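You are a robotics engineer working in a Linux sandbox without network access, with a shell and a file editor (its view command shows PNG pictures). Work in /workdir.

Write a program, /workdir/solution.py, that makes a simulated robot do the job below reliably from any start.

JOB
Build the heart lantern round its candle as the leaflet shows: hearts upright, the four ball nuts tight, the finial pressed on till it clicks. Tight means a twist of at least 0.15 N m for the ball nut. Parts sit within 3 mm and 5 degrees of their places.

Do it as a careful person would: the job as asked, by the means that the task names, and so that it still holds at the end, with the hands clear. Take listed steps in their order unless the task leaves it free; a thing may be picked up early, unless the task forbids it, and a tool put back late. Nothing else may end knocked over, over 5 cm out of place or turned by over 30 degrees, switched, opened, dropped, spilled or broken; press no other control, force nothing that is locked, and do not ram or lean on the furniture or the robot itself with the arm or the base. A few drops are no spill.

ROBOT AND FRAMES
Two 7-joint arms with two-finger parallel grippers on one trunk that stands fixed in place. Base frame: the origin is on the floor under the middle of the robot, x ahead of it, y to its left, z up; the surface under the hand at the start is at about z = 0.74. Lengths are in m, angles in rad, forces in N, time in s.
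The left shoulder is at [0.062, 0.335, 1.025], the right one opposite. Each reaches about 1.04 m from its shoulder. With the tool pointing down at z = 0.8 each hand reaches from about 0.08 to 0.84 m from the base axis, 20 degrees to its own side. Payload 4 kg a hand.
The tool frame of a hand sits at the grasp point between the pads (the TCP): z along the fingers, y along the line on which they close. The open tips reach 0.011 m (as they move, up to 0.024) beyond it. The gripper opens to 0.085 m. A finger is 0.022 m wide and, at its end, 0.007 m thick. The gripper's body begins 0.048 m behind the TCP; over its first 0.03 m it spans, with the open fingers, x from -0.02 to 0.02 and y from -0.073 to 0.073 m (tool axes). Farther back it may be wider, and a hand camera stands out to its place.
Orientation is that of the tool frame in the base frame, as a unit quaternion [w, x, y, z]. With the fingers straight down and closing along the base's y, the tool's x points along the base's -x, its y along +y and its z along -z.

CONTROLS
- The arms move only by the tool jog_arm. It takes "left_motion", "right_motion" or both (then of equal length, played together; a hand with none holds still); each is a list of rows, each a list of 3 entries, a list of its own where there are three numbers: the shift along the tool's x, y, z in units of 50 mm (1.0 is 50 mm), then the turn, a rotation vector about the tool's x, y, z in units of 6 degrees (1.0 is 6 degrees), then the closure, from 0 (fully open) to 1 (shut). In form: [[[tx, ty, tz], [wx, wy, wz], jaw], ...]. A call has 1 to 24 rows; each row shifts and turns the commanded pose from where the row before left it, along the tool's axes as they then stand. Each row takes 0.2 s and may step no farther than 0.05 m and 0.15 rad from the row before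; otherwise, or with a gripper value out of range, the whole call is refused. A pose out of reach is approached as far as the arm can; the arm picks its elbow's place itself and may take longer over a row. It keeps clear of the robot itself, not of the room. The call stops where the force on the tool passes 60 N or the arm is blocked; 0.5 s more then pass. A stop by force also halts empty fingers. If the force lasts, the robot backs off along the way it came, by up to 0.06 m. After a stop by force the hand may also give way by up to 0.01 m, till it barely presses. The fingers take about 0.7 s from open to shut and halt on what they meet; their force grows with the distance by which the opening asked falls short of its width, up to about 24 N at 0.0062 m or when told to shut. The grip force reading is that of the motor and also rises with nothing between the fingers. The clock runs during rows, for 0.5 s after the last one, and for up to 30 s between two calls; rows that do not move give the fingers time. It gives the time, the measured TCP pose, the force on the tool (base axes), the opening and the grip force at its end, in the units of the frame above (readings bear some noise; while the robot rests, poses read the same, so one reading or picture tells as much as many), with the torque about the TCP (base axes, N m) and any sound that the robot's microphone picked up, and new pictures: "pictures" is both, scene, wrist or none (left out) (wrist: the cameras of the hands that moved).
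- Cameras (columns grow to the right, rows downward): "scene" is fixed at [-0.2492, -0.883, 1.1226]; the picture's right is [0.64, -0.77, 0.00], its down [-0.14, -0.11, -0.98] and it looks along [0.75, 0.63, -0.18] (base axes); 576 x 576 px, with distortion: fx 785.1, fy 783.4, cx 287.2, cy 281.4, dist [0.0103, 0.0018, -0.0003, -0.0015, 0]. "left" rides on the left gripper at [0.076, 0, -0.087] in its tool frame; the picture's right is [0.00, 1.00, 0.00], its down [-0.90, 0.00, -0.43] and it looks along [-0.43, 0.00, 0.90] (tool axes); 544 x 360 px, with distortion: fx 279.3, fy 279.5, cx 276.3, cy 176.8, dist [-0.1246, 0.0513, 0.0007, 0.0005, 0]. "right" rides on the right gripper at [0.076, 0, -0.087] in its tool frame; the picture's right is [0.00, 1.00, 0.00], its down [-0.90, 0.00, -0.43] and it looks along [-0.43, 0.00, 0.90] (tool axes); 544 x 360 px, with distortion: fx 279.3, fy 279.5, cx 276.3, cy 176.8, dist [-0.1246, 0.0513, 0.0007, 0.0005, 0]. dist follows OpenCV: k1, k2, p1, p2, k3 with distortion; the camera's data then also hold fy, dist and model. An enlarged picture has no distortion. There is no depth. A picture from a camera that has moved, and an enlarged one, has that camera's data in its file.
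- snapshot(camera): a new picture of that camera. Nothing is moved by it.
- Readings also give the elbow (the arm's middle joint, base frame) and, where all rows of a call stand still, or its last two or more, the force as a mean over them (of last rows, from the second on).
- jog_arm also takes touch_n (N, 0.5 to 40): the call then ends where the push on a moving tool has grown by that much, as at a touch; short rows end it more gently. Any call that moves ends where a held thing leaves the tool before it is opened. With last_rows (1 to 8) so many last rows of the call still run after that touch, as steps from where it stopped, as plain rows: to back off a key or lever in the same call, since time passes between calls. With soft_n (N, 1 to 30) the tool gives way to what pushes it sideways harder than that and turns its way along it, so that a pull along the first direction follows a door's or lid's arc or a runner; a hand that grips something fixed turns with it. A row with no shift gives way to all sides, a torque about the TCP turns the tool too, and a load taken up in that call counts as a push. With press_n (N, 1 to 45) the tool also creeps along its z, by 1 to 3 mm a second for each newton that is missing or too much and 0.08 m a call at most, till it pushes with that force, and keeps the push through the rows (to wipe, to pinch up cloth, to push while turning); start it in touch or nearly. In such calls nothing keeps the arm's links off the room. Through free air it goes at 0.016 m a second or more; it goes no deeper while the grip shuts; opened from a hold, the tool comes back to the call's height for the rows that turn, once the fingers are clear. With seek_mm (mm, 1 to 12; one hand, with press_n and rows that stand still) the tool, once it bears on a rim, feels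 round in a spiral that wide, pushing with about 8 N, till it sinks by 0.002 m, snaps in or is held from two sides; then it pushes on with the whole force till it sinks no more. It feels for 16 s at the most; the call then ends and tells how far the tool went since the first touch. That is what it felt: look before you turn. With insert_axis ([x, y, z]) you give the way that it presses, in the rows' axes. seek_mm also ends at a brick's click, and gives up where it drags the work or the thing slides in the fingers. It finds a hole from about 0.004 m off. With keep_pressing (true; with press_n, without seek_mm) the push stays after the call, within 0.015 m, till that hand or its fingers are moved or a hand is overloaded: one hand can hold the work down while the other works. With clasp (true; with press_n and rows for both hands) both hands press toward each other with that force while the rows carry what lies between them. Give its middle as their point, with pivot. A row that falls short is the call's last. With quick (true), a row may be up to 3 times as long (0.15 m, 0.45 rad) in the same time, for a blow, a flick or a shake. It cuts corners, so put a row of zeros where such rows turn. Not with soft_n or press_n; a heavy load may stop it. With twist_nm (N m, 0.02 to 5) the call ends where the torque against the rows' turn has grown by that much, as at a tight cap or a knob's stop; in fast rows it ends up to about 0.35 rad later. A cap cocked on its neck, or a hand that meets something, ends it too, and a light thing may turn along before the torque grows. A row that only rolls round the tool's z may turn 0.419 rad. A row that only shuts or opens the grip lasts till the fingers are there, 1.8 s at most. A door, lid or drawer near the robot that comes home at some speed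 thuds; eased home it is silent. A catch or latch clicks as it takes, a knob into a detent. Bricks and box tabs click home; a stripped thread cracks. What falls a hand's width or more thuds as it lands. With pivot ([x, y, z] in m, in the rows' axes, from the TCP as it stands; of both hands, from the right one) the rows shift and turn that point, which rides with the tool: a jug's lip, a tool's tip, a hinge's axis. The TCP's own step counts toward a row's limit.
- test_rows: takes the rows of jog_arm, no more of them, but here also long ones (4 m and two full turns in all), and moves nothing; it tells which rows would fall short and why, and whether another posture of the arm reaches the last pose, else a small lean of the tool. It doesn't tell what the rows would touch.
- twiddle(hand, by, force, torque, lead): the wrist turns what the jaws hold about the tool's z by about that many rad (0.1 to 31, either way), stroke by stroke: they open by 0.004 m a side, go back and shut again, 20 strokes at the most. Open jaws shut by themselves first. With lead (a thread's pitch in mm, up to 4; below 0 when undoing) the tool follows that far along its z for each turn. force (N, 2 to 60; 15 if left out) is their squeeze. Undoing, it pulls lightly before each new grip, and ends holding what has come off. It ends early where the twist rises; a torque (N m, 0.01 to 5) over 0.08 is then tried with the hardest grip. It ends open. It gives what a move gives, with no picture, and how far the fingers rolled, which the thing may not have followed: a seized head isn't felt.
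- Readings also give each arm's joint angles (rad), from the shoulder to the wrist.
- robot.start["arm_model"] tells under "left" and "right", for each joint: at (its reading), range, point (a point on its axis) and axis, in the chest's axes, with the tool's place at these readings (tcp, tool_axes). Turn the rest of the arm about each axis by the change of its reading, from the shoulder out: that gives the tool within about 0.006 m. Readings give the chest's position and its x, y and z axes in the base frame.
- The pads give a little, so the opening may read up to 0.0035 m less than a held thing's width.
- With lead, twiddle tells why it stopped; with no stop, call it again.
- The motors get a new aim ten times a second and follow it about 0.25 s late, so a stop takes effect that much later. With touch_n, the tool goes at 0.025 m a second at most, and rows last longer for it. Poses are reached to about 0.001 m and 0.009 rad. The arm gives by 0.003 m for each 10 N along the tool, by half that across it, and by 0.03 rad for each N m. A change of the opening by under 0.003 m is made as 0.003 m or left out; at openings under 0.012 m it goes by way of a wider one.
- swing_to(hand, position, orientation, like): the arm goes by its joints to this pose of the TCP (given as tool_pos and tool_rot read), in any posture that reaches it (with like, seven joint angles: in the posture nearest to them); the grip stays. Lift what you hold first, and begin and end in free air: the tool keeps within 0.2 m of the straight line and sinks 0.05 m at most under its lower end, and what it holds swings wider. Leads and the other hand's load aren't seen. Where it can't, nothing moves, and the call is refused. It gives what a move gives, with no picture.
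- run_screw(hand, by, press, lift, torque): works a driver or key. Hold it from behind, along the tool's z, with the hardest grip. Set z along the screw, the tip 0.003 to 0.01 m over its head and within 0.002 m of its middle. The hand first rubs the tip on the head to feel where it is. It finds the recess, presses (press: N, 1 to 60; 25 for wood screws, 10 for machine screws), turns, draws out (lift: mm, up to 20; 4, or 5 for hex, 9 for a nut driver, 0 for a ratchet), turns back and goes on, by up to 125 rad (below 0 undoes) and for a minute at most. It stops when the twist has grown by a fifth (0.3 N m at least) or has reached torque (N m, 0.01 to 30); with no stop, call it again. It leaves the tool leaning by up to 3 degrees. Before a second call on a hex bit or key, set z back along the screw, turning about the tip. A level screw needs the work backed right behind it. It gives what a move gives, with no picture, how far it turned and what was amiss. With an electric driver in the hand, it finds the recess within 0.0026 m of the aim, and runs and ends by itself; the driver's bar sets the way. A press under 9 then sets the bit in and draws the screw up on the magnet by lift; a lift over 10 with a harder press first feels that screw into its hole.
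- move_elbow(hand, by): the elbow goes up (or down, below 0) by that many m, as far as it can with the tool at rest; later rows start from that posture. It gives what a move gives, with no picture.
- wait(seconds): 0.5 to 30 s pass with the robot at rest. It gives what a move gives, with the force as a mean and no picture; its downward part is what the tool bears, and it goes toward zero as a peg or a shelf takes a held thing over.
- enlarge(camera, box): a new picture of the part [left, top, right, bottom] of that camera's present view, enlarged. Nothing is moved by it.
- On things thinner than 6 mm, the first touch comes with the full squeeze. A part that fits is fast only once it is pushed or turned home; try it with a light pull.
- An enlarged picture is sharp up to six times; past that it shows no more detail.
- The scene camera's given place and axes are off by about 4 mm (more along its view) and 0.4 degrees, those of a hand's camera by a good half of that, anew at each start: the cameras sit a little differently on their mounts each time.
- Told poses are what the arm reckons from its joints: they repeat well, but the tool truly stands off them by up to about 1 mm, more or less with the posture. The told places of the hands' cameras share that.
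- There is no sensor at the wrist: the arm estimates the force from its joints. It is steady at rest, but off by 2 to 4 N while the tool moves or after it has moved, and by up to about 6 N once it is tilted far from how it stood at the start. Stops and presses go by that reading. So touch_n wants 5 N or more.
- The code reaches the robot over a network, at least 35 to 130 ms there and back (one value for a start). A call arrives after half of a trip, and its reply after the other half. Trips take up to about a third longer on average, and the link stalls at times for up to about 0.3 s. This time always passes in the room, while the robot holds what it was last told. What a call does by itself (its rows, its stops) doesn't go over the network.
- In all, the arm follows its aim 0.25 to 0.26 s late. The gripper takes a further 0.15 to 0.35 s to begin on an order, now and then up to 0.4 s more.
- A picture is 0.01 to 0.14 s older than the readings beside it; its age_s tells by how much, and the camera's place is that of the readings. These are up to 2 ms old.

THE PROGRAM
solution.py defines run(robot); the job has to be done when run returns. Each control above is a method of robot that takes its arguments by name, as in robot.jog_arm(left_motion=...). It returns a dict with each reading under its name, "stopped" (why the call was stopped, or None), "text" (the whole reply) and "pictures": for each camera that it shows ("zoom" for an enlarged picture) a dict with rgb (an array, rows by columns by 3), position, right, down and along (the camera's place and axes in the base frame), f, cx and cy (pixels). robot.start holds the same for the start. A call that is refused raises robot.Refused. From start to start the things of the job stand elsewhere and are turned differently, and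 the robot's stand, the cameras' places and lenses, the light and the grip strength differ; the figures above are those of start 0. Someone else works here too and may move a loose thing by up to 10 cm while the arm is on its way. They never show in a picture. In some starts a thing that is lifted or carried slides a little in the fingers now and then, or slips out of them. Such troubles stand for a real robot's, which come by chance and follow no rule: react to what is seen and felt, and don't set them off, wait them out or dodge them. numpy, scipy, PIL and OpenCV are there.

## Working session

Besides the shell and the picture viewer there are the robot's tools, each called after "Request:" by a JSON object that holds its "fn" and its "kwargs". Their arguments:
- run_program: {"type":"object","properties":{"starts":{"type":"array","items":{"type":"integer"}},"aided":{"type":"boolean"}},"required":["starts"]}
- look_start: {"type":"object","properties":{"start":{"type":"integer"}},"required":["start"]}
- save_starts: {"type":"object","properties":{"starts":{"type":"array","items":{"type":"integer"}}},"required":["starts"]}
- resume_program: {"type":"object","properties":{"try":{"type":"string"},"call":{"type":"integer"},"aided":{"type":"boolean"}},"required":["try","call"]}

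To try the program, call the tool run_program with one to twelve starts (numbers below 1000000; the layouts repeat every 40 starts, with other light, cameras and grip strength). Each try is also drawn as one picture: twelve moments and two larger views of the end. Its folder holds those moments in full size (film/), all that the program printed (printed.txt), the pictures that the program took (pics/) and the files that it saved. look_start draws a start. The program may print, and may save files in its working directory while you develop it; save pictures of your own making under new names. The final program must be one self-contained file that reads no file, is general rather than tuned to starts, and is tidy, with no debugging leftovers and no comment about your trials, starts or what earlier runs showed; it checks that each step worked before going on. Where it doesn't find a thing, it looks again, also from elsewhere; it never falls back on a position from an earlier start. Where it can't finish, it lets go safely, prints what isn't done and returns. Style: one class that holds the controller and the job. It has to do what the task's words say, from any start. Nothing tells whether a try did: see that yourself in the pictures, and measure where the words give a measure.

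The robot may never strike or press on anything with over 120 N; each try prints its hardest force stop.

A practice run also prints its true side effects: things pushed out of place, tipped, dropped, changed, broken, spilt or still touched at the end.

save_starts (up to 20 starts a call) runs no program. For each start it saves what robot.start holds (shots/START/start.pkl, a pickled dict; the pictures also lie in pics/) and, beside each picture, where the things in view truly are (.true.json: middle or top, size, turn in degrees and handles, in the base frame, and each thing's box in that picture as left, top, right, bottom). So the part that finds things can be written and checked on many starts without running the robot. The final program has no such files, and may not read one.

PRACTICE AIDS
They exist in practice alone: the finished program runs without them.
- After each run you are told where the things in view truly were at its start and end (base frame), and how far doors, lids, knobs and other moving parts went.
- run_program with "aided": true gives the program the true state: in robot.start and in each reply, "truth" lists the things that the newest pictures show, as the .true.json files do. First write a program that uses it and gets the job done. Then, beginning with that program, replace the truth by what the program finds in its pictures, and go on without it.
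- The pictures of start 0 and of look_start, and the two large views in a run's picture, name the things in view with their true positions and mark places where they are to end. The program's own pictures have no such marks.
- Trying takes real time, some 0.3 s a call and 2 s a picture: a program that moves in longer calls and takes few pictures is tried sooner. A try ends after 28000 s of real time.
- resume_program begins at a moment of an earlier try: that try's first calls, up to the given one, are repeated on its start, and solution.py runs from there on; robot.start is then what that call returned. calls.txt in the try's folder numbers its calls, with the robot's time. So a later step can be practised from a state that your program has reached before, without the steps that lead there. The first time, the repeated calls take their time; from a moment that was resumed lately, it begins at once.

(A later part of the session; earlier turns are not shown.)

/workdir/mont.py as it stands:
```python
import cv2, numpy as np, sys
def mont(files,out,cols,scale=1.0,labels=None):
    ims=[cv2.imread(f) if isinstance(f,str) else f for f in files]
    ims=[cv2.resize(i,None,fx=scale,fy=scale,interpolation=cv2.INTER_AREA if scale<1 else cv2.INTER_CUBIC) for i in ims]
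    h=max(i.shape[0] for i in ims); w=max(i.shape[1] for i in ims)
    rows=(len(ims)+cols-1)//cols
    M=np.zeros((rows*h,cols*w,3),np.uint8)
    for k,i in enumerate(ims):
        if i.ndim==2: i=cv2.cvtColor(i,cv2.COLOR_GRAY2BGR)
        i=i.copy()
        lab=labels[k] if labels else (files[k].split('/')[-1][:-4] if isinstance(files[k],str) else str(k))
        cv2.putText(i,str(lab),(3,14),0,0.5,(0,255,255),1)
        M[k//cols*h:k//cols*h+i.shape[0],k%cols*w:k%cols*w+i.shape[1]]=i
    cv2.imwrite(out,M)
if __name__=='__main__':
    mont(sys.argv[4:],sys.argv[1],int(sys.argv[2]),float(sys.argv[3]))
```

Request:
{"fn": "resume_program", "kwargs": {"try": "015_start1", "call": 362}}

```text
start 1: the program ran to its end; ended at 693 s after 22 calls; force stops 0; side effects: none; picture: runs/016_start1/film.png
truly, at the start (base frame, m): lantern base middle [0.563, -0.055, 0.749], turned -108.0 degrees; corner post middle [0.651, 0.381, 0.821], turned -91.0 degrees; red heart panel middle [0.679, -0.27, 0.807], turned -93.0 degrees; corner post middle [0.65, 0.323, 0.821], turned -91.0 degrees; pink heart panel middle [0.672, -0.398, 0.807], turned -93.0 degrees; corner post middle [0.648, 0.265, 0.821], turned -91.0 degrees; red heart panel middle [0.617, -0.395, 0.807], turned -93.0 degrees; corner post middle [0.647, 0.207, 0.821], turned -91.0 degrees; pink heart panel middle [0.624, -0.268, 0.807], turned -93.0 degrees; gold candle cup middle [0.554, 0.296, 0.769], turned -91.0 degrees; battery pillar candle middle [0.556, 0.376, 0.799], turned -91.0 degrees; lantern roof middle [0.489, -0.325, 0.787], turned -93.0 degrees; ball nut middle [0.377, 0.24, 0.751], turned 86.0 degrees; ball nut middle [0.657, 0.459, 0.751], turned -107.0 degrees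; ball nut middle [0.441, -0.03, 0.751], turned 80.0 degrees; ball nut middle [0.382, 0.05, 0.751], turned 29.0 degrees
truly, at the end (base frame, m): lantern base middle [0.514, -0.048, 0.749], turned -124.0 degrees; corner post middle [0.499, 0.028, 0.824], turned 56.0 degrees; red heart panel middle [0.469, -0.017, 0.822], turned -124.0 degrees; corner post middle [0.591, -0.034, 0.824], turned -34.0 degrees; pink heart panel middle [0.546, -0.003, 0.822], turned 146.0 degrees; corner post middle [0.529, -0.125, 0.824], turned -124.0 degrees; red heart panel middle [0.56, -0.08, 0.822], turned 56.0 degrees; corner post middle [0.438, -0.063, 0.824], turned 142.0 degrees; pink heart panel middle [0.484, -0.095, 0.822], turned -34.0 degrees; gold candle cup middle [0.514, -0.048, 0.759], turned -125.0 degrees; battery pillar candle middle [0.514, -0.048, 0.793], turned -155.0 degrees; lantern roof middle [0.514, -0.048, 0.905], turned -124.0 degrees; ball nut middle [0.438, -0.063, 0.907], turned 52.0 degrees; ball nut middle [0.657, 0.459, 0.751], turned -107.0 degrees; ball nut middle [0.464, 0.309, 0.766], turned 110.0 degrees; ball nut middle [0.484, 0.239, 0.766], turned 59.0 degrees
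.36, -0.05, -0.15]
right_grip_width: 0.0583
right_gripper_force: 0.0
right_joint angles: [-0.042, 0.194, 0.129, 1.536, -0.026, 1.41, 0.173]
right_elbow: [0.141, -0.339, 1.4379]
chest position: [0.0001, 0.0, 1.0247]
chest axes: [[1.0, 0.0, 0.0], [0.0, 1.0, 0.0], [0.0, 0.0, 1.0]]
fingers rolled: 16.057
strokes: 6
  #381 t652 l twiddle (437.8,-63.6,926.7) y125.4 t0.9 F [1.8, 1.3, -0.6] Mz 0.09 w35.5 q-0.9,2.8 {'by': 20, 'force': 15, 'torque': 0.2, 'lead': 1.0}  {'fingers rolled': 15.533, 'strokes': 6}
t: 652.3
left_tool_pos: [0.4384, -0.065, 0.9268]
left_tool_rot: [0.004, 0.459, 0.889, -0.007]
left_contact_force: [1.8, 1.3, -0.6]
left_mean force: [1.71, 1.24, -0.75]
left_wrist_torque: [-0.09, 0.16, 0.09]
left_grip_width: 0.0355
left_gripper_force: 0.0
left_joint angles: [0.339, 0.841, -0.946, 1.306, 0.668, 1.306, 2.817]
left_elbow: [0.355, 0.2349, 1.309]
right_tool_pos: [0.4498, -0.3858, 1.079]
right_tool_rot: [0.0, 1.0, -0.001, 0.003]
right_contact_force: [0.4, 1.8, 0.6]
right_mean force: [0.42, 1.76, 0.57]
right_wrist_torque: [-0.3, -0.05, -0.18]
right_grip_width: 0.0583
right_gripper_force: 0.0
right_joint angles: [-0.044, 0.194, 0.129, 1.536, -0.026, 1.41, 0.173]
right_elbow: [0.141, -0.339, 1.4379]
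chest position: [0.0001, 0.0, 1.0247]
chest axes: [[1.0, 0.0, 0.0], [0.0, 1.0, 0.0], [0.0, 0.0, 1.0]]
fingers rolled: 15.533
strokes: 6
  #383 t693 l twiddle (438.5,-62.9,926.1) y145.9 t1.1 F [-0.2, 0.3, -1.3] Mz -0.05 w35.3 q-0.9,2.5 {'by': 20, 'force': 15, 'torque': 0.2, 'lead': 1.0} the twist at the wrist rose to the torque asked for {'fingers rolled': 5.829, 'strokes': 4}
t: 693.3
left_tool_pos: [0.4391, -0.0643, 0.9262]
left_tool_rot: [0.0, 0.293, 0.956, -0.01]
left_contact_force: [-0.2, 0.3, -1.3]
left_mean force: [0.0, 0.2, -1.26]
left_wrist_torque: [0.04, 0.08, -0.05]
left_grip_width: 0.0353
left_gripper_force: 0.0
left_joint angles: [0.363, 0.813, -0.866, 1.304, 0.6, 1.279, 2.508]
left_elbow: [0.3449, 0.2301, 1.318]
right_tool_pos: [0.4498, -0.3858, 1.079]
right_tool_rot: [0.0, 1.0, -0.001, 0.003]
right_contact_force: [-0.1, 1.6, 0.3]
right_mean force: [-0.2, 1.59, 0.29]
right_wrist_torque: [-0.24, 0.0, -0.13]
right_grip_width: 0.0583
right_gripper_force: 0.0
right_joint angles: [-0.044, 0.194, 0.129, 1.536, -0.026, 1.41, 0.173]
right_elbow: [0.141, -0.339, 1.4379]
chest position: [0.0001, 0.0, 1.0247]
chest axes: [[1.0, 0.0, 0.0], [0.0, 1.0, 0.0], [0.0, 0.0, 1.0]]
fingers rolled: 5.829
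strokes: 4
stopped: the twist at the wrist rose to the torque as
```

```bash
cd /workdir && grep -E "^  (#|fit)|^home|CKPT|^stopped" runs/016_start1/printed.txt | cut -c1-220; python3 mont.py v/a.png 5 0.55 $(ls runs/016_start1/pics/*.png | tail -5) runs/016_start1/fit0{68,69,70,71,72}*.jpg
```

```text
  #370 t512 l  (375.9,241.0,956.7) y-14.8 t0.5 F [0.1, 0.2, -0.7] Mz -0.15 w23.5 q-0.2,-0.1   
  #371 t514 l  (438.1,-66.5,957.2) y-44.3 t0.7 F [-0.4, 1.6, -1.3] Mz -0.19 w23.5 q-0.3,-0.2   
  fit68 run #372 (491.8,-10.6,887.9) y0.1 t0.0 d [0.8 0.5 0.9] q0.80
  fit69 run #372 (491.5,-9.8,885.5) y0.3 t0.0 d [ 0.4  1.3 -1.5] q0.63
  fit70 run #372 (492.1,-12.1,889.3) y0.2 t0.0 d [ 1.  -1.   2.3] q0.93
  fit71 run #373 (436.0,-66.2,895.0) y0.5 t0.0 d [-0.5  0.3  0. ] q0.98
  fit72 inspect #374 (437.6,-65.5,937.3) y-29.4 t0.2 d [ 0.2  0.5 -0.3] q0.81
home (436.6,-66.7,923.7) y-44.3 t0.6
  #375 t517 l  (436.7,-66.0,935.1) y-44.2 t0.7 F [-0.2, 0.5, 0.1] Mz 0.04 w23.5 q-0.3,-0.2   
  #377 t518 l  (436.5,-66.4,929.8) y-44.2 t0.6 F [-0.7, 1.7, -2.3] Mz -0.01 w23.5 q-0.3,-0.2 {'touch_n': 5} STOP 3: touch 
== CKPT nut call 378 t 518.5 real 56
  #379 t580 l twiddle (435.6,-65.2,927.9) y115.5 t0.9 F [0.8, -0.6, -1.2] Mz -0.01 w35.3 q-1.0,3.0 {'by': 20, 'force': 15, 'torque': 0.2, 'lead': 1.0}  {'fingers rolled': 16.057, 'strokes': 6}
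  #381 t652 l twiddle (437.8,-63.6,926.7) y125.4 t0.9 F [1.8, 1.3, -0.6] Mz 0.09 w35.5 q-0.9,2.8 {'by': 20, 'force': 15, 'torque': 0.2, 'lead': 1.0}  {'fingers rolled': 15.533, 'strokes': 6}
  #383 t693 l twiddle (438.5,-62.9,926.1) y145.9 t1.1 F [-0.2, 0.3, -1.3] Mz -0.05 w35.3 q-0.9,2.5 {'by': 20, 'force': 15, 'torque': 0.2, 'lead': 1.0} the twist at the wrist rose to the torque asked for {'fingers rolled'
stopped: the twist at the wrist rose to the torque as
```

View /workdir/v/a.png

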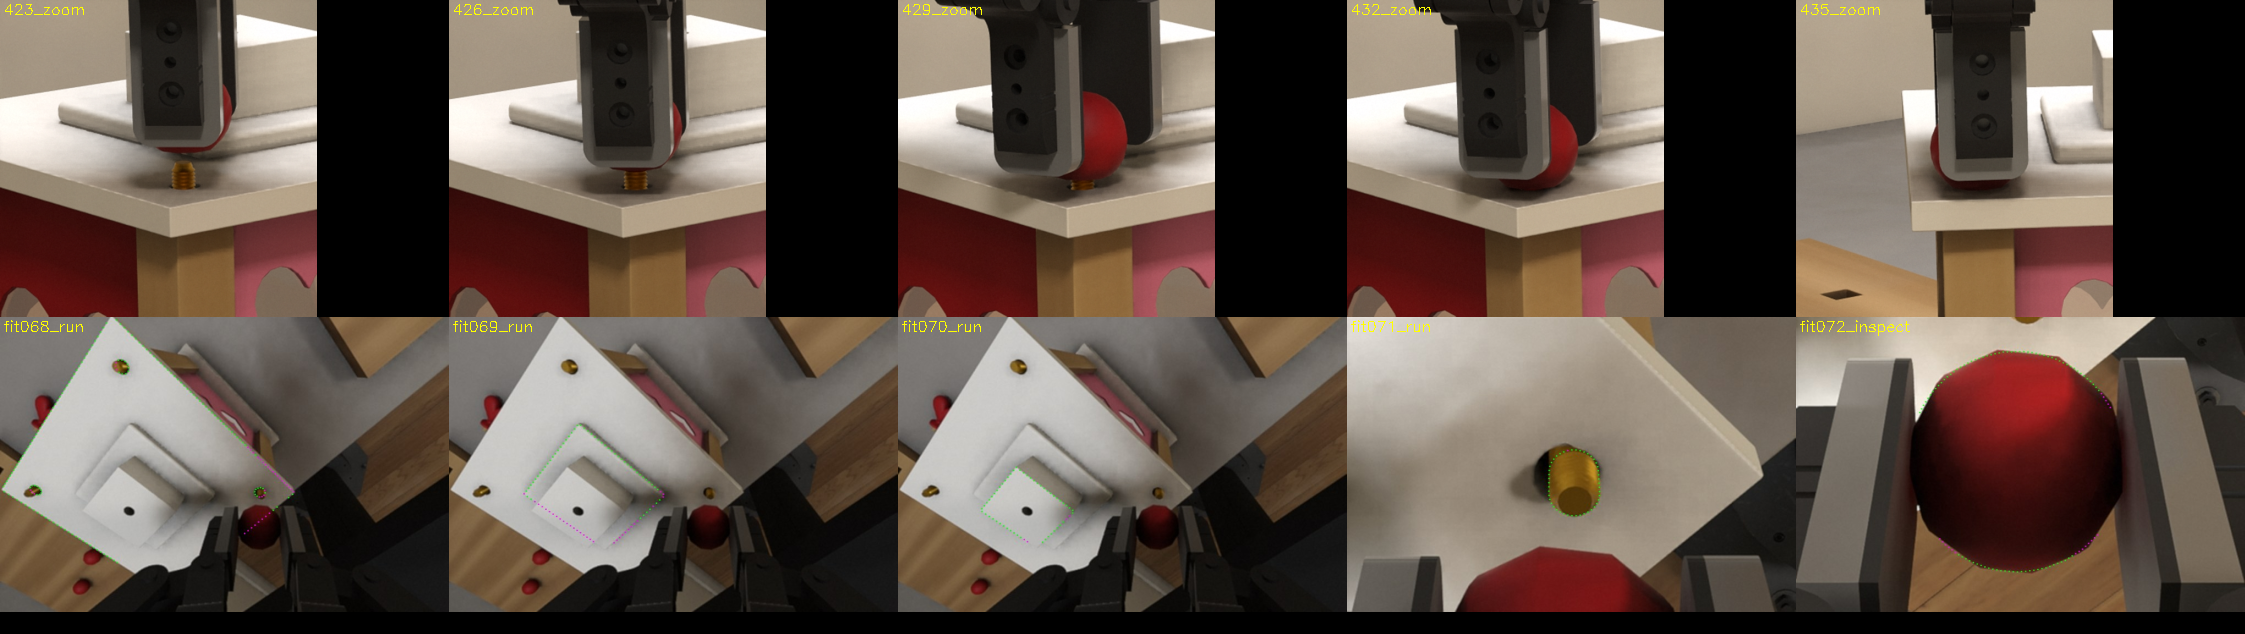

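```bash
cd /workdir && wc -l src/*.py dev.py && cat src/10_head.py
```

```text
  201 src/10_head.py
   67 src/20_kit.py
  181 src/30_motion.py
  167 src/40_vision.py
  146 src/50_find.py
  161 src/60_handle.py
  102 src/70_job.py
   51 dev.py
 1076 total
"""Builds the heart lantern round its candle, step by step as the leaflet shows."""

from itertools import product
from types import SimpleNamespace

import cv2
import numpy as np
from scipy.ndimage import map_coordinates
from scipy.optimize import least_squares
from scipy.spatial.transform import Rotation

MM = 0.001
DEG = np.pi / 180
UP = np.array([0.0, 0.0, 1.0])
TABLE = 0.74
HANDS = ("left", "right")


# ---------------------------------------------------------------- geometry

def turn(vector):
    return cv2.Rodrigues(np.array(vector, float))[0]


def turn_of(matrix):
    return Rotation.from_matrix(matrix[:3, :3]).as_rotvec()


def frame(place=(0, 0, 0), rotation=None, yaw=0.0):
    pose = np.eye(4)
    pose[:3, :3] = turn(yaw * UP) if rotation is None else rotation
    pose[:3, 3] = place
    return pose


def inverse(pose):
    return frame(-pose[:3, :3].T @ pose[:3, 3], pose[:3, :3].T)


def apply(pose, points):
    return np.asarray(points) @ pose[:3, :3].T + pose[:3, 3]


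def raised(pose, height):
    return frame(height * UP) @ pose


def yaw_of(pose):
    return np.arctan2(pose[1, 0], pose[0, 0])


def tilt_of(pose):
    return np.arccos(np.clip(pose[2, 2], -1, 1))


def wrap(angle, period=2 * np.pi):
    return (angle + period / 2) % period - period / 2


def apart(a, b):
    """Level distance between two poses."""
    return np.linalg.norm(a[:2, 3] - b[:2, 3])


def gap(a, b):
    """The distance and the angle between two poses."""
    return np.linalg.norm(a[:3, 3] - b[:3, 3]), np.linalg.norm(turn_of(inverse(a) @ b))


def blend(a, b, part):
    """The pose that lies part of the way from a to b."""
    change = inverse(a) @ b
    return a @ frame(part * change[:3, 3], turn(part * turn_of(change)))


def align(a, b):
    """The smallest rotation that turns direction a into direction b."""
    axis = np.cross(a, b)
    size = np.linalg.norm(axis)
    return turn(axis / max(size, 1e-12) * np.arctan2(size, np.dot(a, b)))


def downward(place, yaw=0.0, pitch=0.0):
    """A tool pose with the fingers down; a positive pitch lowers the camera's side."""
    return frame(place, turn(yaw * UP) @ turn([0, np.pi - pitch, 0]))


def disc(radius, z=0.0, x=0.0, y=0.0, count=48):
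    angle = np.arange(count) * 2 * np.pi / count
    return np.column_stack([x + radius * np.cos(angle), y + radius * np.sin(angle),
                            np.full(count, z)]) * MM


def drum(radius, height):
    """A cylinder with chamfered rims."""
    return np.vstack([disc(radius - 1), disc(radius, 1), disc(radius, height - 1), disc(radius - 1, height)])


def corners(xs, ys, zs):
    return np.array(list(product(xs, ys, zs)), float) * MM


def square(half, z=0.0, x=0.0, y=0.0):
    return corners((x - half, x + half), (y - half, y + half), (z,))


def ball(radius, count=500):
    z = (2 * np.arange(count) + 1) / count - 1
    angle, ring = np.arange(count) * np.pi * (3 - 5 ** 0.5), np.sqrt(1 - z * z)
    return np.column_stack([ring * np.cos(angle), ring * np.sin(angle), z]) * radius * MM


def block(xs, ys, zs, rounding=0.0):
    """A solid between these bounds (mm), its upright edges rounded: (middle, half size, rounding)."""
    low, high = np.sort([xs, ys, zs], axis=1).T * MM
    return (low + high) / 2, (high - low) / 2, rounding * MM


def pillar(half, zs, rounded=False):
    return block((-half, half), (-half, half), zs, half if rounded else 0.0)


def filling(solid, spacing=0.009):
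    """Points all over a solid's surface."""
    middle, half, rounding = solid
    points = np.array(list(product(*[np.linspace(-h, h, int(2 * h / spacing) + 2) for h in half])))
    points = points[(abs(points) > half - 1e-9).any(1)]
    if rounding:
        points[:, :2] *= rounding / np.maximum(np.hypot(*points[:, :2].T), rounding)[:, None]
    return points + middle


def distance(points, pose, solid):
    """Signed distance of points from a solid that stands at pose."""
    middle, half, rounding = solid
    out = abs(apply(inverse(pose), points) - middle) - half
    flat = out[..., :2] + rounding
    side = np.linalg.norm(np.maximum(flat, 0), axis=-1) + np.minimum(flat.max(-1), 0) - rounding
    return (np.hypot(np.maximum(side, 0), np.maximum(out[..., 2], 0))
            + np.minimum(np.maximum(side, out[..., 2]), 0))


def shadowed(eye, points, pose, solid, margin):
    """Which points a solid hides from the eye."""
    middle, half, _ = solid
    start = apply(inverse(pose), eye) - middle
    ray = apply(inverse(pose), points) - middle - start + 1e-12
    a, b = (-half - margin - start) / ray, (half + margin - start) / ray
    enter, leave = np.minimum(a, b).max(-1), np.maximum(a, b).min(-1)
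    return (enter < leave) & (leave > 0) & (enter < 1 - 3 * margin / np.linalg.norm(ray, axis=-1))


def trace(clouds, flats, spacing):
    """Points and short tangents along the joint outline of convex clouds; flats are their images."""
    rings = [cv2.convexHull(np.float32(flat), returnPoints=False)[:, 0] for flat in flats]
    rings = [np.r_[ring, ring[0]] for ring in rings]
    points, tangents = [], []
    for cloud, flat, ring in zip(clouds, flats, rings):
        run = np.r_[0, np.cumsum(np.linalg.norm(np.diff(flat[ring], axis=0), axis=1))]
        count = int(np.clip(run[-1] / spacing, 12, 600))
        along = (np.arange(count) + 0.5) / count * run[-1]
        here, ahead, behind = (
            np.column_stack([np.interp((along + offset) % run[-1], run, values)
                             for values in np.hstack([cloud, flat])[ring].T]) for offset in (0, 0.3, -0.3))
        free = np.ones(count, bool)
        for other, hull in zip(flats, rings):
            if other is not flat:
                side, way = np.diff(other[hull], axis=0), here[:, None, 3:] - other[hull[:-1]]
                free &= (side[:, 0] * way[..., 1] < side[:, 1] * way[..., 0]).any(1)
        points.append(here[free, :3])
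        tangents.append((ahead - behind)[free, :3])
    return np.vstack(points), np.vstack(tangents)


# ---------------------------------------------------------------- the gripper

OPENING = 0.0853
CAMERA = frame([0.0757, 0, -0.0866], turn([0, -25.5 * DEG, 0]) @ turn(90 * DEG * UP))


def tip_reach(width):
    """How far the fingertips reach beyond the TCP at this opening."""
    return np.sqrt(0.0575 ** 2 - (width / 2 - 0.0057) ** 2) - 0.033


def hand_solids(width):
    """The fingers, palm, cameras and wrist, in the tool frame."""
    pad, tip = width / 2 / MM, tip_reach(width) / MM
    knuckle = 64 + 10 * width / OPENING
    solids = [block((-21, 21), (-43, 43), (-103, -48)), pillar(39, (-220, -103), True),
              block((-56, -32), (-18, 18), (-121, -82)), block((30, 100), (-14, 14), (-125, -86)),
              block((30, 82), (-47, 47), (-173, -148)), pillar(47, (-350, -220), True)]
    for side in (-1, 1):
        for half, inner, outer, zs in ((11, pad, pad + 7.5, (tip - 38, tip)),
                                       (11, pad + 7, pad + 14, (tip - 38, tip - 6)),
                                       (20, max(pad - 4, 1), pad + 14, (tip - 68, tip - 38)),
                                       (14, pad, min(pad + 36, knuckle), (tip - 62, tip - 38)),
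                                       (14, 35, knuckle, (-98, tip - 62))):
            solids.append(block((-half, half), (side * inner, side * outer), zs))
    return solids
```

```bash
cd /workdir && cat src/20_kit.py src/30_motion.py
```

```text
# ---------------------------------------------------------------- the kit (mm)
# A part's origin is the middle of its foot; a nut's is the middle of its ball, and the
# finial's lies between its lobes. A post's grooves face its +x and +y, a panel's front its -y.

CORNERS = [(-55, -55), (55, -55), (55, 55), (-55, 55)]
PANEL = [block((-50.5, 50.5), (-2, 2), (0, 128))]
SOLIDS = {
    "leaflet": [block((-3, 40), (-215, 215), (0, 303))],
    "post rack": [block((-140, 140), (-115, 115), (0, 15))],
    "panel rack": [block((-150, 150), (-125, 125), (0, 30))],
    "base": [pillar(72, (0, 18))],
    "cup": [pillar(27, (0, 29), True)],
    "candle": [pillar(20, (0, 70), True), pillar(5, (70, 89), True)],
    "post": [pillar(5, (0, 12)), pillar(9, (12, 141)), pillar(3, (141, 156), True)],
    "red panel": PANEL,
    "pink panel": PANEL,
    "roof": [pillar(72, (0, 8)), pillar(34, (8, 14)), pillar(20, (14, 34))],
    "nut": [pillar(12, (-9, 12), True)],
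    "finial": [block((-18, 18), (-6, 6), (-20, 8)), pillar(8, (-30, -20), True),
               pillar(3, (-39, -30), True)],
}

# Outlines to be found in pictures: (clouds of points whose convex hulls make up the shape, colour,
# +1 where the inside has more of that colour, -1 where it has less, 0 where either may be).
LOBES = [(ball(1) * [9.5, 6, 15.2]) @ turn([0, side * 38 * DEG, 0]).T + np.array([side * 5.6, 0, -5.7]) * MM
         for side in (-1, 1)]
LEAN = turn([0, 31 * DEG, 0])
COLLAR = np.vstack([disc(8, -30), disc(8, -27), disc(4, -24)])
POST_TOP = [corners(xs, ys, (141,)) for xs, ys in (((-9, 9), (-9, -2.6)), ((-9, -2.6), (-8.9, 9)),
                                                   ((-3, 4), (-3, 4)), ((2.6, 9), (2.6, 9)))]
PANEL_OUTLINE = [([corners((-50.5, 50.5), (-2, 2), (128,))], "any", 0),
                 ([corners((-50.5, 50.5), (-2, 2), (6, 128))], "any", 0)]
PANEL_ENDS = {side: [([corners((side * 50.5,), (-2, 2), (6, 128))], "any", 0)]
              + [([corners((side * 50.5,), (-1.2, 1.2), (z,))], "any", 0) for z in (6, 128)] for side in (-1, 1)}
OUTLINES = {
    "table": [([corners((0, 40), (-300, 300), (0,))], "white", 1)],
    "leaflet": [([corners((0, 60), (-210, 210), (0,)) @ LEAN], "white", 1)],
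    "post rack": [([corners((-140, 140), (-115, 115), (15,))], "warm", 1)],
    "panel rack": [([corners((-150, 150), (-125, 125), (30,))], "warm", 1)],
    "base": [([square(72, 18)], "white", 1), ([disc(27.6, 18)], "white", -1)]
    + [([square(5.3, 18, x, y)], "white", -1) for x, y in CORNERS],
    "roof": [([square(72, 8)], "white", 1)] + [([disc(3.6, 8, x, y)], "white", -1) for x, y in CORNERS],
    "cup": [([disc(26, 29)], "any", 0), ([disc(22, 29)], "any", 0), ([drum(27, 29)], "any", 0)],
    "candle": [([disc(20, 69)], "white", 1), ([drum(20, 70)], "any", 0)],
    "post": [(POST_TOP, "any", 0), ([corners((-9, 9), (-9, 9), (12, 141))], "any", 0)],
    "red panel": PANEL_OUTLINE,
    "pink panel": PANEL_OUTLINE,
    "stud": [([np.vstack([disc(3), disc(3, 5.5), disc(2, 7)])], "warm", 1)],
    "nut": [([ball(11.8)], "red", 1)],
    "finial": [(LOBES + [COLLAR, np.vstack([disc(4, -24), disc(4, -14)])], "red", 1)],
}

# How things rest on a level surface, the yaws (degrees) to try, and the least match that counts.
STANCES = {"leaflet": frame(rotation=LEAN), "nut": frame([0, 0, 0.009]), "finial": frame([0, 0, 0.006], turn([93 * DEG, 0, 0]))}
YAWS = {"leaflet": range(-24, 25, 2), "post rack": range(-30, 31, 2), "panel rack": range(-30, 31, 2),
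        "base": range(-45, 45, 3), "roof": range(-45, 45, 3), "finial": range(0, 360, 10)}
MATCH = {"table": 0.15, "leaflet": 0.2, "post rack": 0.45, "panel rack": 0.45, "cup": 0.4, "post": 0.3,
         "red panel": 0.3, "pink panel": 0.3}
FIXED = ("post", "red panel", "pink panel")
PLAY = {"cup": (3, 3, 0, 0, 0, 0), "candle": (3, 3, 0, 0, 0, 0), "nut": (3, 3, 0, 0, 0, 0)}
LIFTS = {"post": 0.016, "red panel": 0.03, "pink panel": 0.03}
COLOURS = {"white": [(0, 0.3, 0.7)], "warm": [(1, 0, -1)], "red": [(1, -1.6, 0.6)], "any": np.eye(3)}


class Trouble(Exception):
    """A step didn't work out."""

class LanternBuilder:
    """The controller and the job."""

    def __init__(self, robot):
        self.robot = robot
        self.reading = dict(robot.start)
        self.bias = {hand: np.zeros(3) for hand in HANDS}
        self.aim = {hand: self.tool(hand) for hand in HANDS}
        self.jaw = {hand: 0.0 for hand in HANDS}
        self.mount = {hand: np.eye(4) for hand in HANDS}
        self.held = {hand: None for hand in HANDS}
        self.things = []
        self.fixtures = []
        chest = frame(self.reading["chest position"], np.array(self.reading["chest axes"]).T)
        model = self.reading["arm_model"]
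        self.shoulder = {hand: apply(chest, model[hand]["point"][1]) for hand in HANDS}
        chain = np.array(model["left"]["point"][1::2] + [model["left"]["tcp"]])
        self.links = np.linalg.norm(np.diff(chain, axis=0), axis=1)

    # ------------------------------------------------------------ readings

    def call(self, control, **arguments):
        reply = getattr(self.robot, control)(**arguments)
        self.reading.update(reply)
        return reply

    def tool(self, hand):
        w, x, y, z = self.reading[hand + "_tool_rot"]
        return frame(self.reading[hand + "_tool_pos"] + self.bias[hand], Rotation.from_quat([x, y, z, w]).as_matrix())

    def width(self, hand):
        return self.reading[hand + "_grip_width"]

    def force(self, hand):
        return np.array(self.reading[hand + "_contact_force"])

    # ------------------------------------------------------------ reach and room

    def stretch(self, hand, pose):
        """From the shoulder to the wrist."""
        return apply(pose, -self.links[2] * UP) - self.shoulder[hand]

    def posture(self, hand, pose):
        """The joint angles that reach a pose with the elbow up."""
        upper, fore = self.links[:2]
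        way = self.stretch(hand, pose)
        span = np.clip(np.linalg.norm(way), upper - fore + MM, upper + fore - MM)
        heading = np.arctan2(way[1], way[0])
        bend = np.arccos((span ** 2 - upper ** 2 - fore ** 2) / (2 * upper * fore))
        lift = (np.arctan2(np.hypot(*way[:2]), way[2])
                - np.arccos((upper ** 2 + span ** 2 - fore ** 2) / (2 * upper * span)))
        wrist = (turn(heading * UP) @ turn([0, lift + bend, 0])).T @ pose[:3, :3]
        side = 1 if hand == "left" else -1
        return np.array([-side * heading, lift, 0, bend, side * np.arctan2(wrist[1, 2], wrist[0, 2]),
                         tilt_of(wrist), side * np.arctan2(-wrist[2, 1], wrist[2, 0])])

    def slack(self, hand, pose):
        """How much farther the wrist could reach."""
        return self.links[:2].sum() - 0.011 - np.linalg.norm(self.stretch(hand, pose))

    def reaches(self, hand, pose):
        if self.slack(hand, pose) < 0:
            return False
        joints = abs(self.posture(hand, pose))
        return joints[3] < 2.3 and joints[4] < 2.0 and 0.3 < joints[5] < 1.9 and joints[6] < 2.65

    def leaned(self, hand, pose):
        """The pose with the wrist leant toward the shoulder as far as the reach demands."""
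        for _ in range(40):
            if self.slack(hand, pose) >= 0:
                break
            axis = np.cross(pose[:3, 2], pose[:3, 3] - self.shoulder[hand])
            pose = frame(pose[:3, 3], turn(axis / np.linalg.norm(axis) * DEG) @ pose[:3, :3])
        return pose

    def obstacles(self, without=()):
        """(pose, solid) of all that stands about."""
        skipped = [*without, *self.held.values()]
        return self.fixtures + [(thing.pose, solid) for thing in self.things
                                if not any(thing is other for other in skipped)
                                for solid in SOLIDS[thing.kind]]

    def body(self, width, thing=None, grip=None):
        """Points on the hand and on what it holds, in the tool frame."""
        points = [filling(solid) for solid in hand_solids(width)]
        if thing:
            points += [apply(grip, filling(solid)) for solid in SOLIDS[thing.kind]]
        return np.vstack(points)

    def clearance(self, poses, body, without=(), enough=0.03):
        """The least distance between a body at these poses and the things about."""
        points = np.vstack([apply(pose, body) for pose in poses])
        least = enough
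        for pose, solid in self.obstacles(without):
            middle, size = apply(pose, solid[0]), abs(pose[:3, :3]) @ solid[1] + enough
            near = points[points[:, 2] < middle[2] + size[2]]
            near = near[(abs(near - middle) < size).all(1)]
            if len(near):
                least = min(least, distance(near, pose, solid).min())
        return least

    # ------------------------------------------------------------ moving

    def between(self, hand, start, goal, step):
        """Poses from start to goal; the wrist rolls the way that its joint allows."""
        def split(pose):
            lean = align(-UP, pose[:3, 2])
            return np.r_[pose[:3, 3], turn_of(lean), yaw_of(lean.T @ pose[:3, :3])]

        first, change = split(start), split(goal) - split(start)
        short = wrap(change[6])
        for roll in (short, short - np.copysign(2 * np.pi, short)):
            change[6] = roll
            count = int(max(np.linalg.norm(change[:3]) / step,
                            (np.linalg.norm(change[3:6]) + abs(roll)) / min(0.13, 6 * step))) + 1
            path = [frame(p[:3], turn(p[3:6]) @ turn(p[6] * UP) @ np.diag([1, -1, -1]))
                    for p in first + np.outer(np.arange(1, count + 1) / count, change)]
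            wrist = [self.reading[hand + "_joint angles"][6]]
            wrist += [self.posture(hand, pose)[6] for pose in path]
            if abs(short) < 0.1 or abs(np.unwrap(wrist)[-1]) < np.pi:
                break
        return path

    def follow(self, hand, path, rest=0, **options):
        """Runs through the poses; gives the last reply."""
        rows, first = [], self.aim[hand]
        last = first
        for pose in list(path) + [path[-1]] * rest:
            change = inverse(last) @ pose
            shift, spin = change[:3, 3], turn_of(change)
            parts = int(max(np.linalg.norm(shift) / 0.0495, np.linalg.norm(spin) / 0.148)) + 1
            rows += [[(turn(-spin * k / parts) @ shift / parts / 0.05).tolist(),
                      (spin / parts / (6 * DEG)).tolist(), self.jaw[hand]] for k in range(parts)]
            last = pose
        for row in range(0, len(rows), 24):
            reply = self.call("jog_arm", **{hand + "_motion": rows[row:row + 24]}, **options)
            if reply["stopped"]:
                break
        if reply["stopped"]:
            way = last[:3, 3] - first[:3, 3]
            last = blend(first, last, (self.tool(hand) - first)[:3, 3] @ way / max(way @ way, 1e-9))
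        shift, spin = gap(last, self.tool(hand))
        self.aim[hand] = self.tool(hand) if shift > 0.008 or spin > 3 * DEG or "press_n" in options else last
        return reply

    def move(self, hand, goal, step=0.03, rest=0, **options):
        return self.follow(hand, self.between(hand, self.aim[hand], goal, step), rest, **options)

    def travel(self, hand, goal):
        """Up, across at the lowest height that clears everything, and down to the goal."""
        start, thing = self.aim[hand], self.held[hand]
        body = self.body(self.width(hand), thing, thing.grip if thing else None)
        for height in np.arange(max(start[2, 3], goal[2, 3]), 1.3, 0.02):
            over = [raised(pose, height - pose[2, 3]) for pose in (start, goal)]
            across = [self.leaned(hand, pose) for pose in self.between(hand, *over, 0.04)]
            if self.clearance([self.leaned(hand, over[0])] + across, body) > 0.016:
                break
        legs = [self.between(hand, start, over[0], 0.035), across, self.between(hand, over[1], goal, 0.03)]
        for leg in legs:
            leg = [self.leaned(hand, pose) for pose in leg]
            if abs(leg[-1] - self.aim[hand]).max() < 1e-6:
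                continue
            if self.follow(hand, leg, rest=1)["stopped"]:
                raise Trouble(f"the {hand} hand was stopped on its way")
            aside = np.cross(self.stretch(hand, leg[-1]), UP)
            if abs((self.reading[hand + "_elbow"] - self.shoulder[hand]) @ aside) > 0.07 * np.linalg.norm(aside):
                self.call("move_elbow", hand=hand, by=0.2)
        shift, spin = gap(self.leaned(hand, goal), self.tool(hand))
        if shift > 0.008 or spin > 3 * DEG:
            raise Trouble(f"the {hand} hand didn't get to its place")

    def set_jaw(self, hand, width):
        """Opens or shuts the fingers; gives the opening that they come to."""
        self.jaw[hand] = float(np.clip(1 - width / OPENING, 0, 1))
        self.follow(hand, [self.aim[hand]])
        return self.width(hand)

    def park(self, hand):
        self.travel(hand, downward([0.45, 1.15 * self.shoulder[hand][1], 1.08], np.pi))
```

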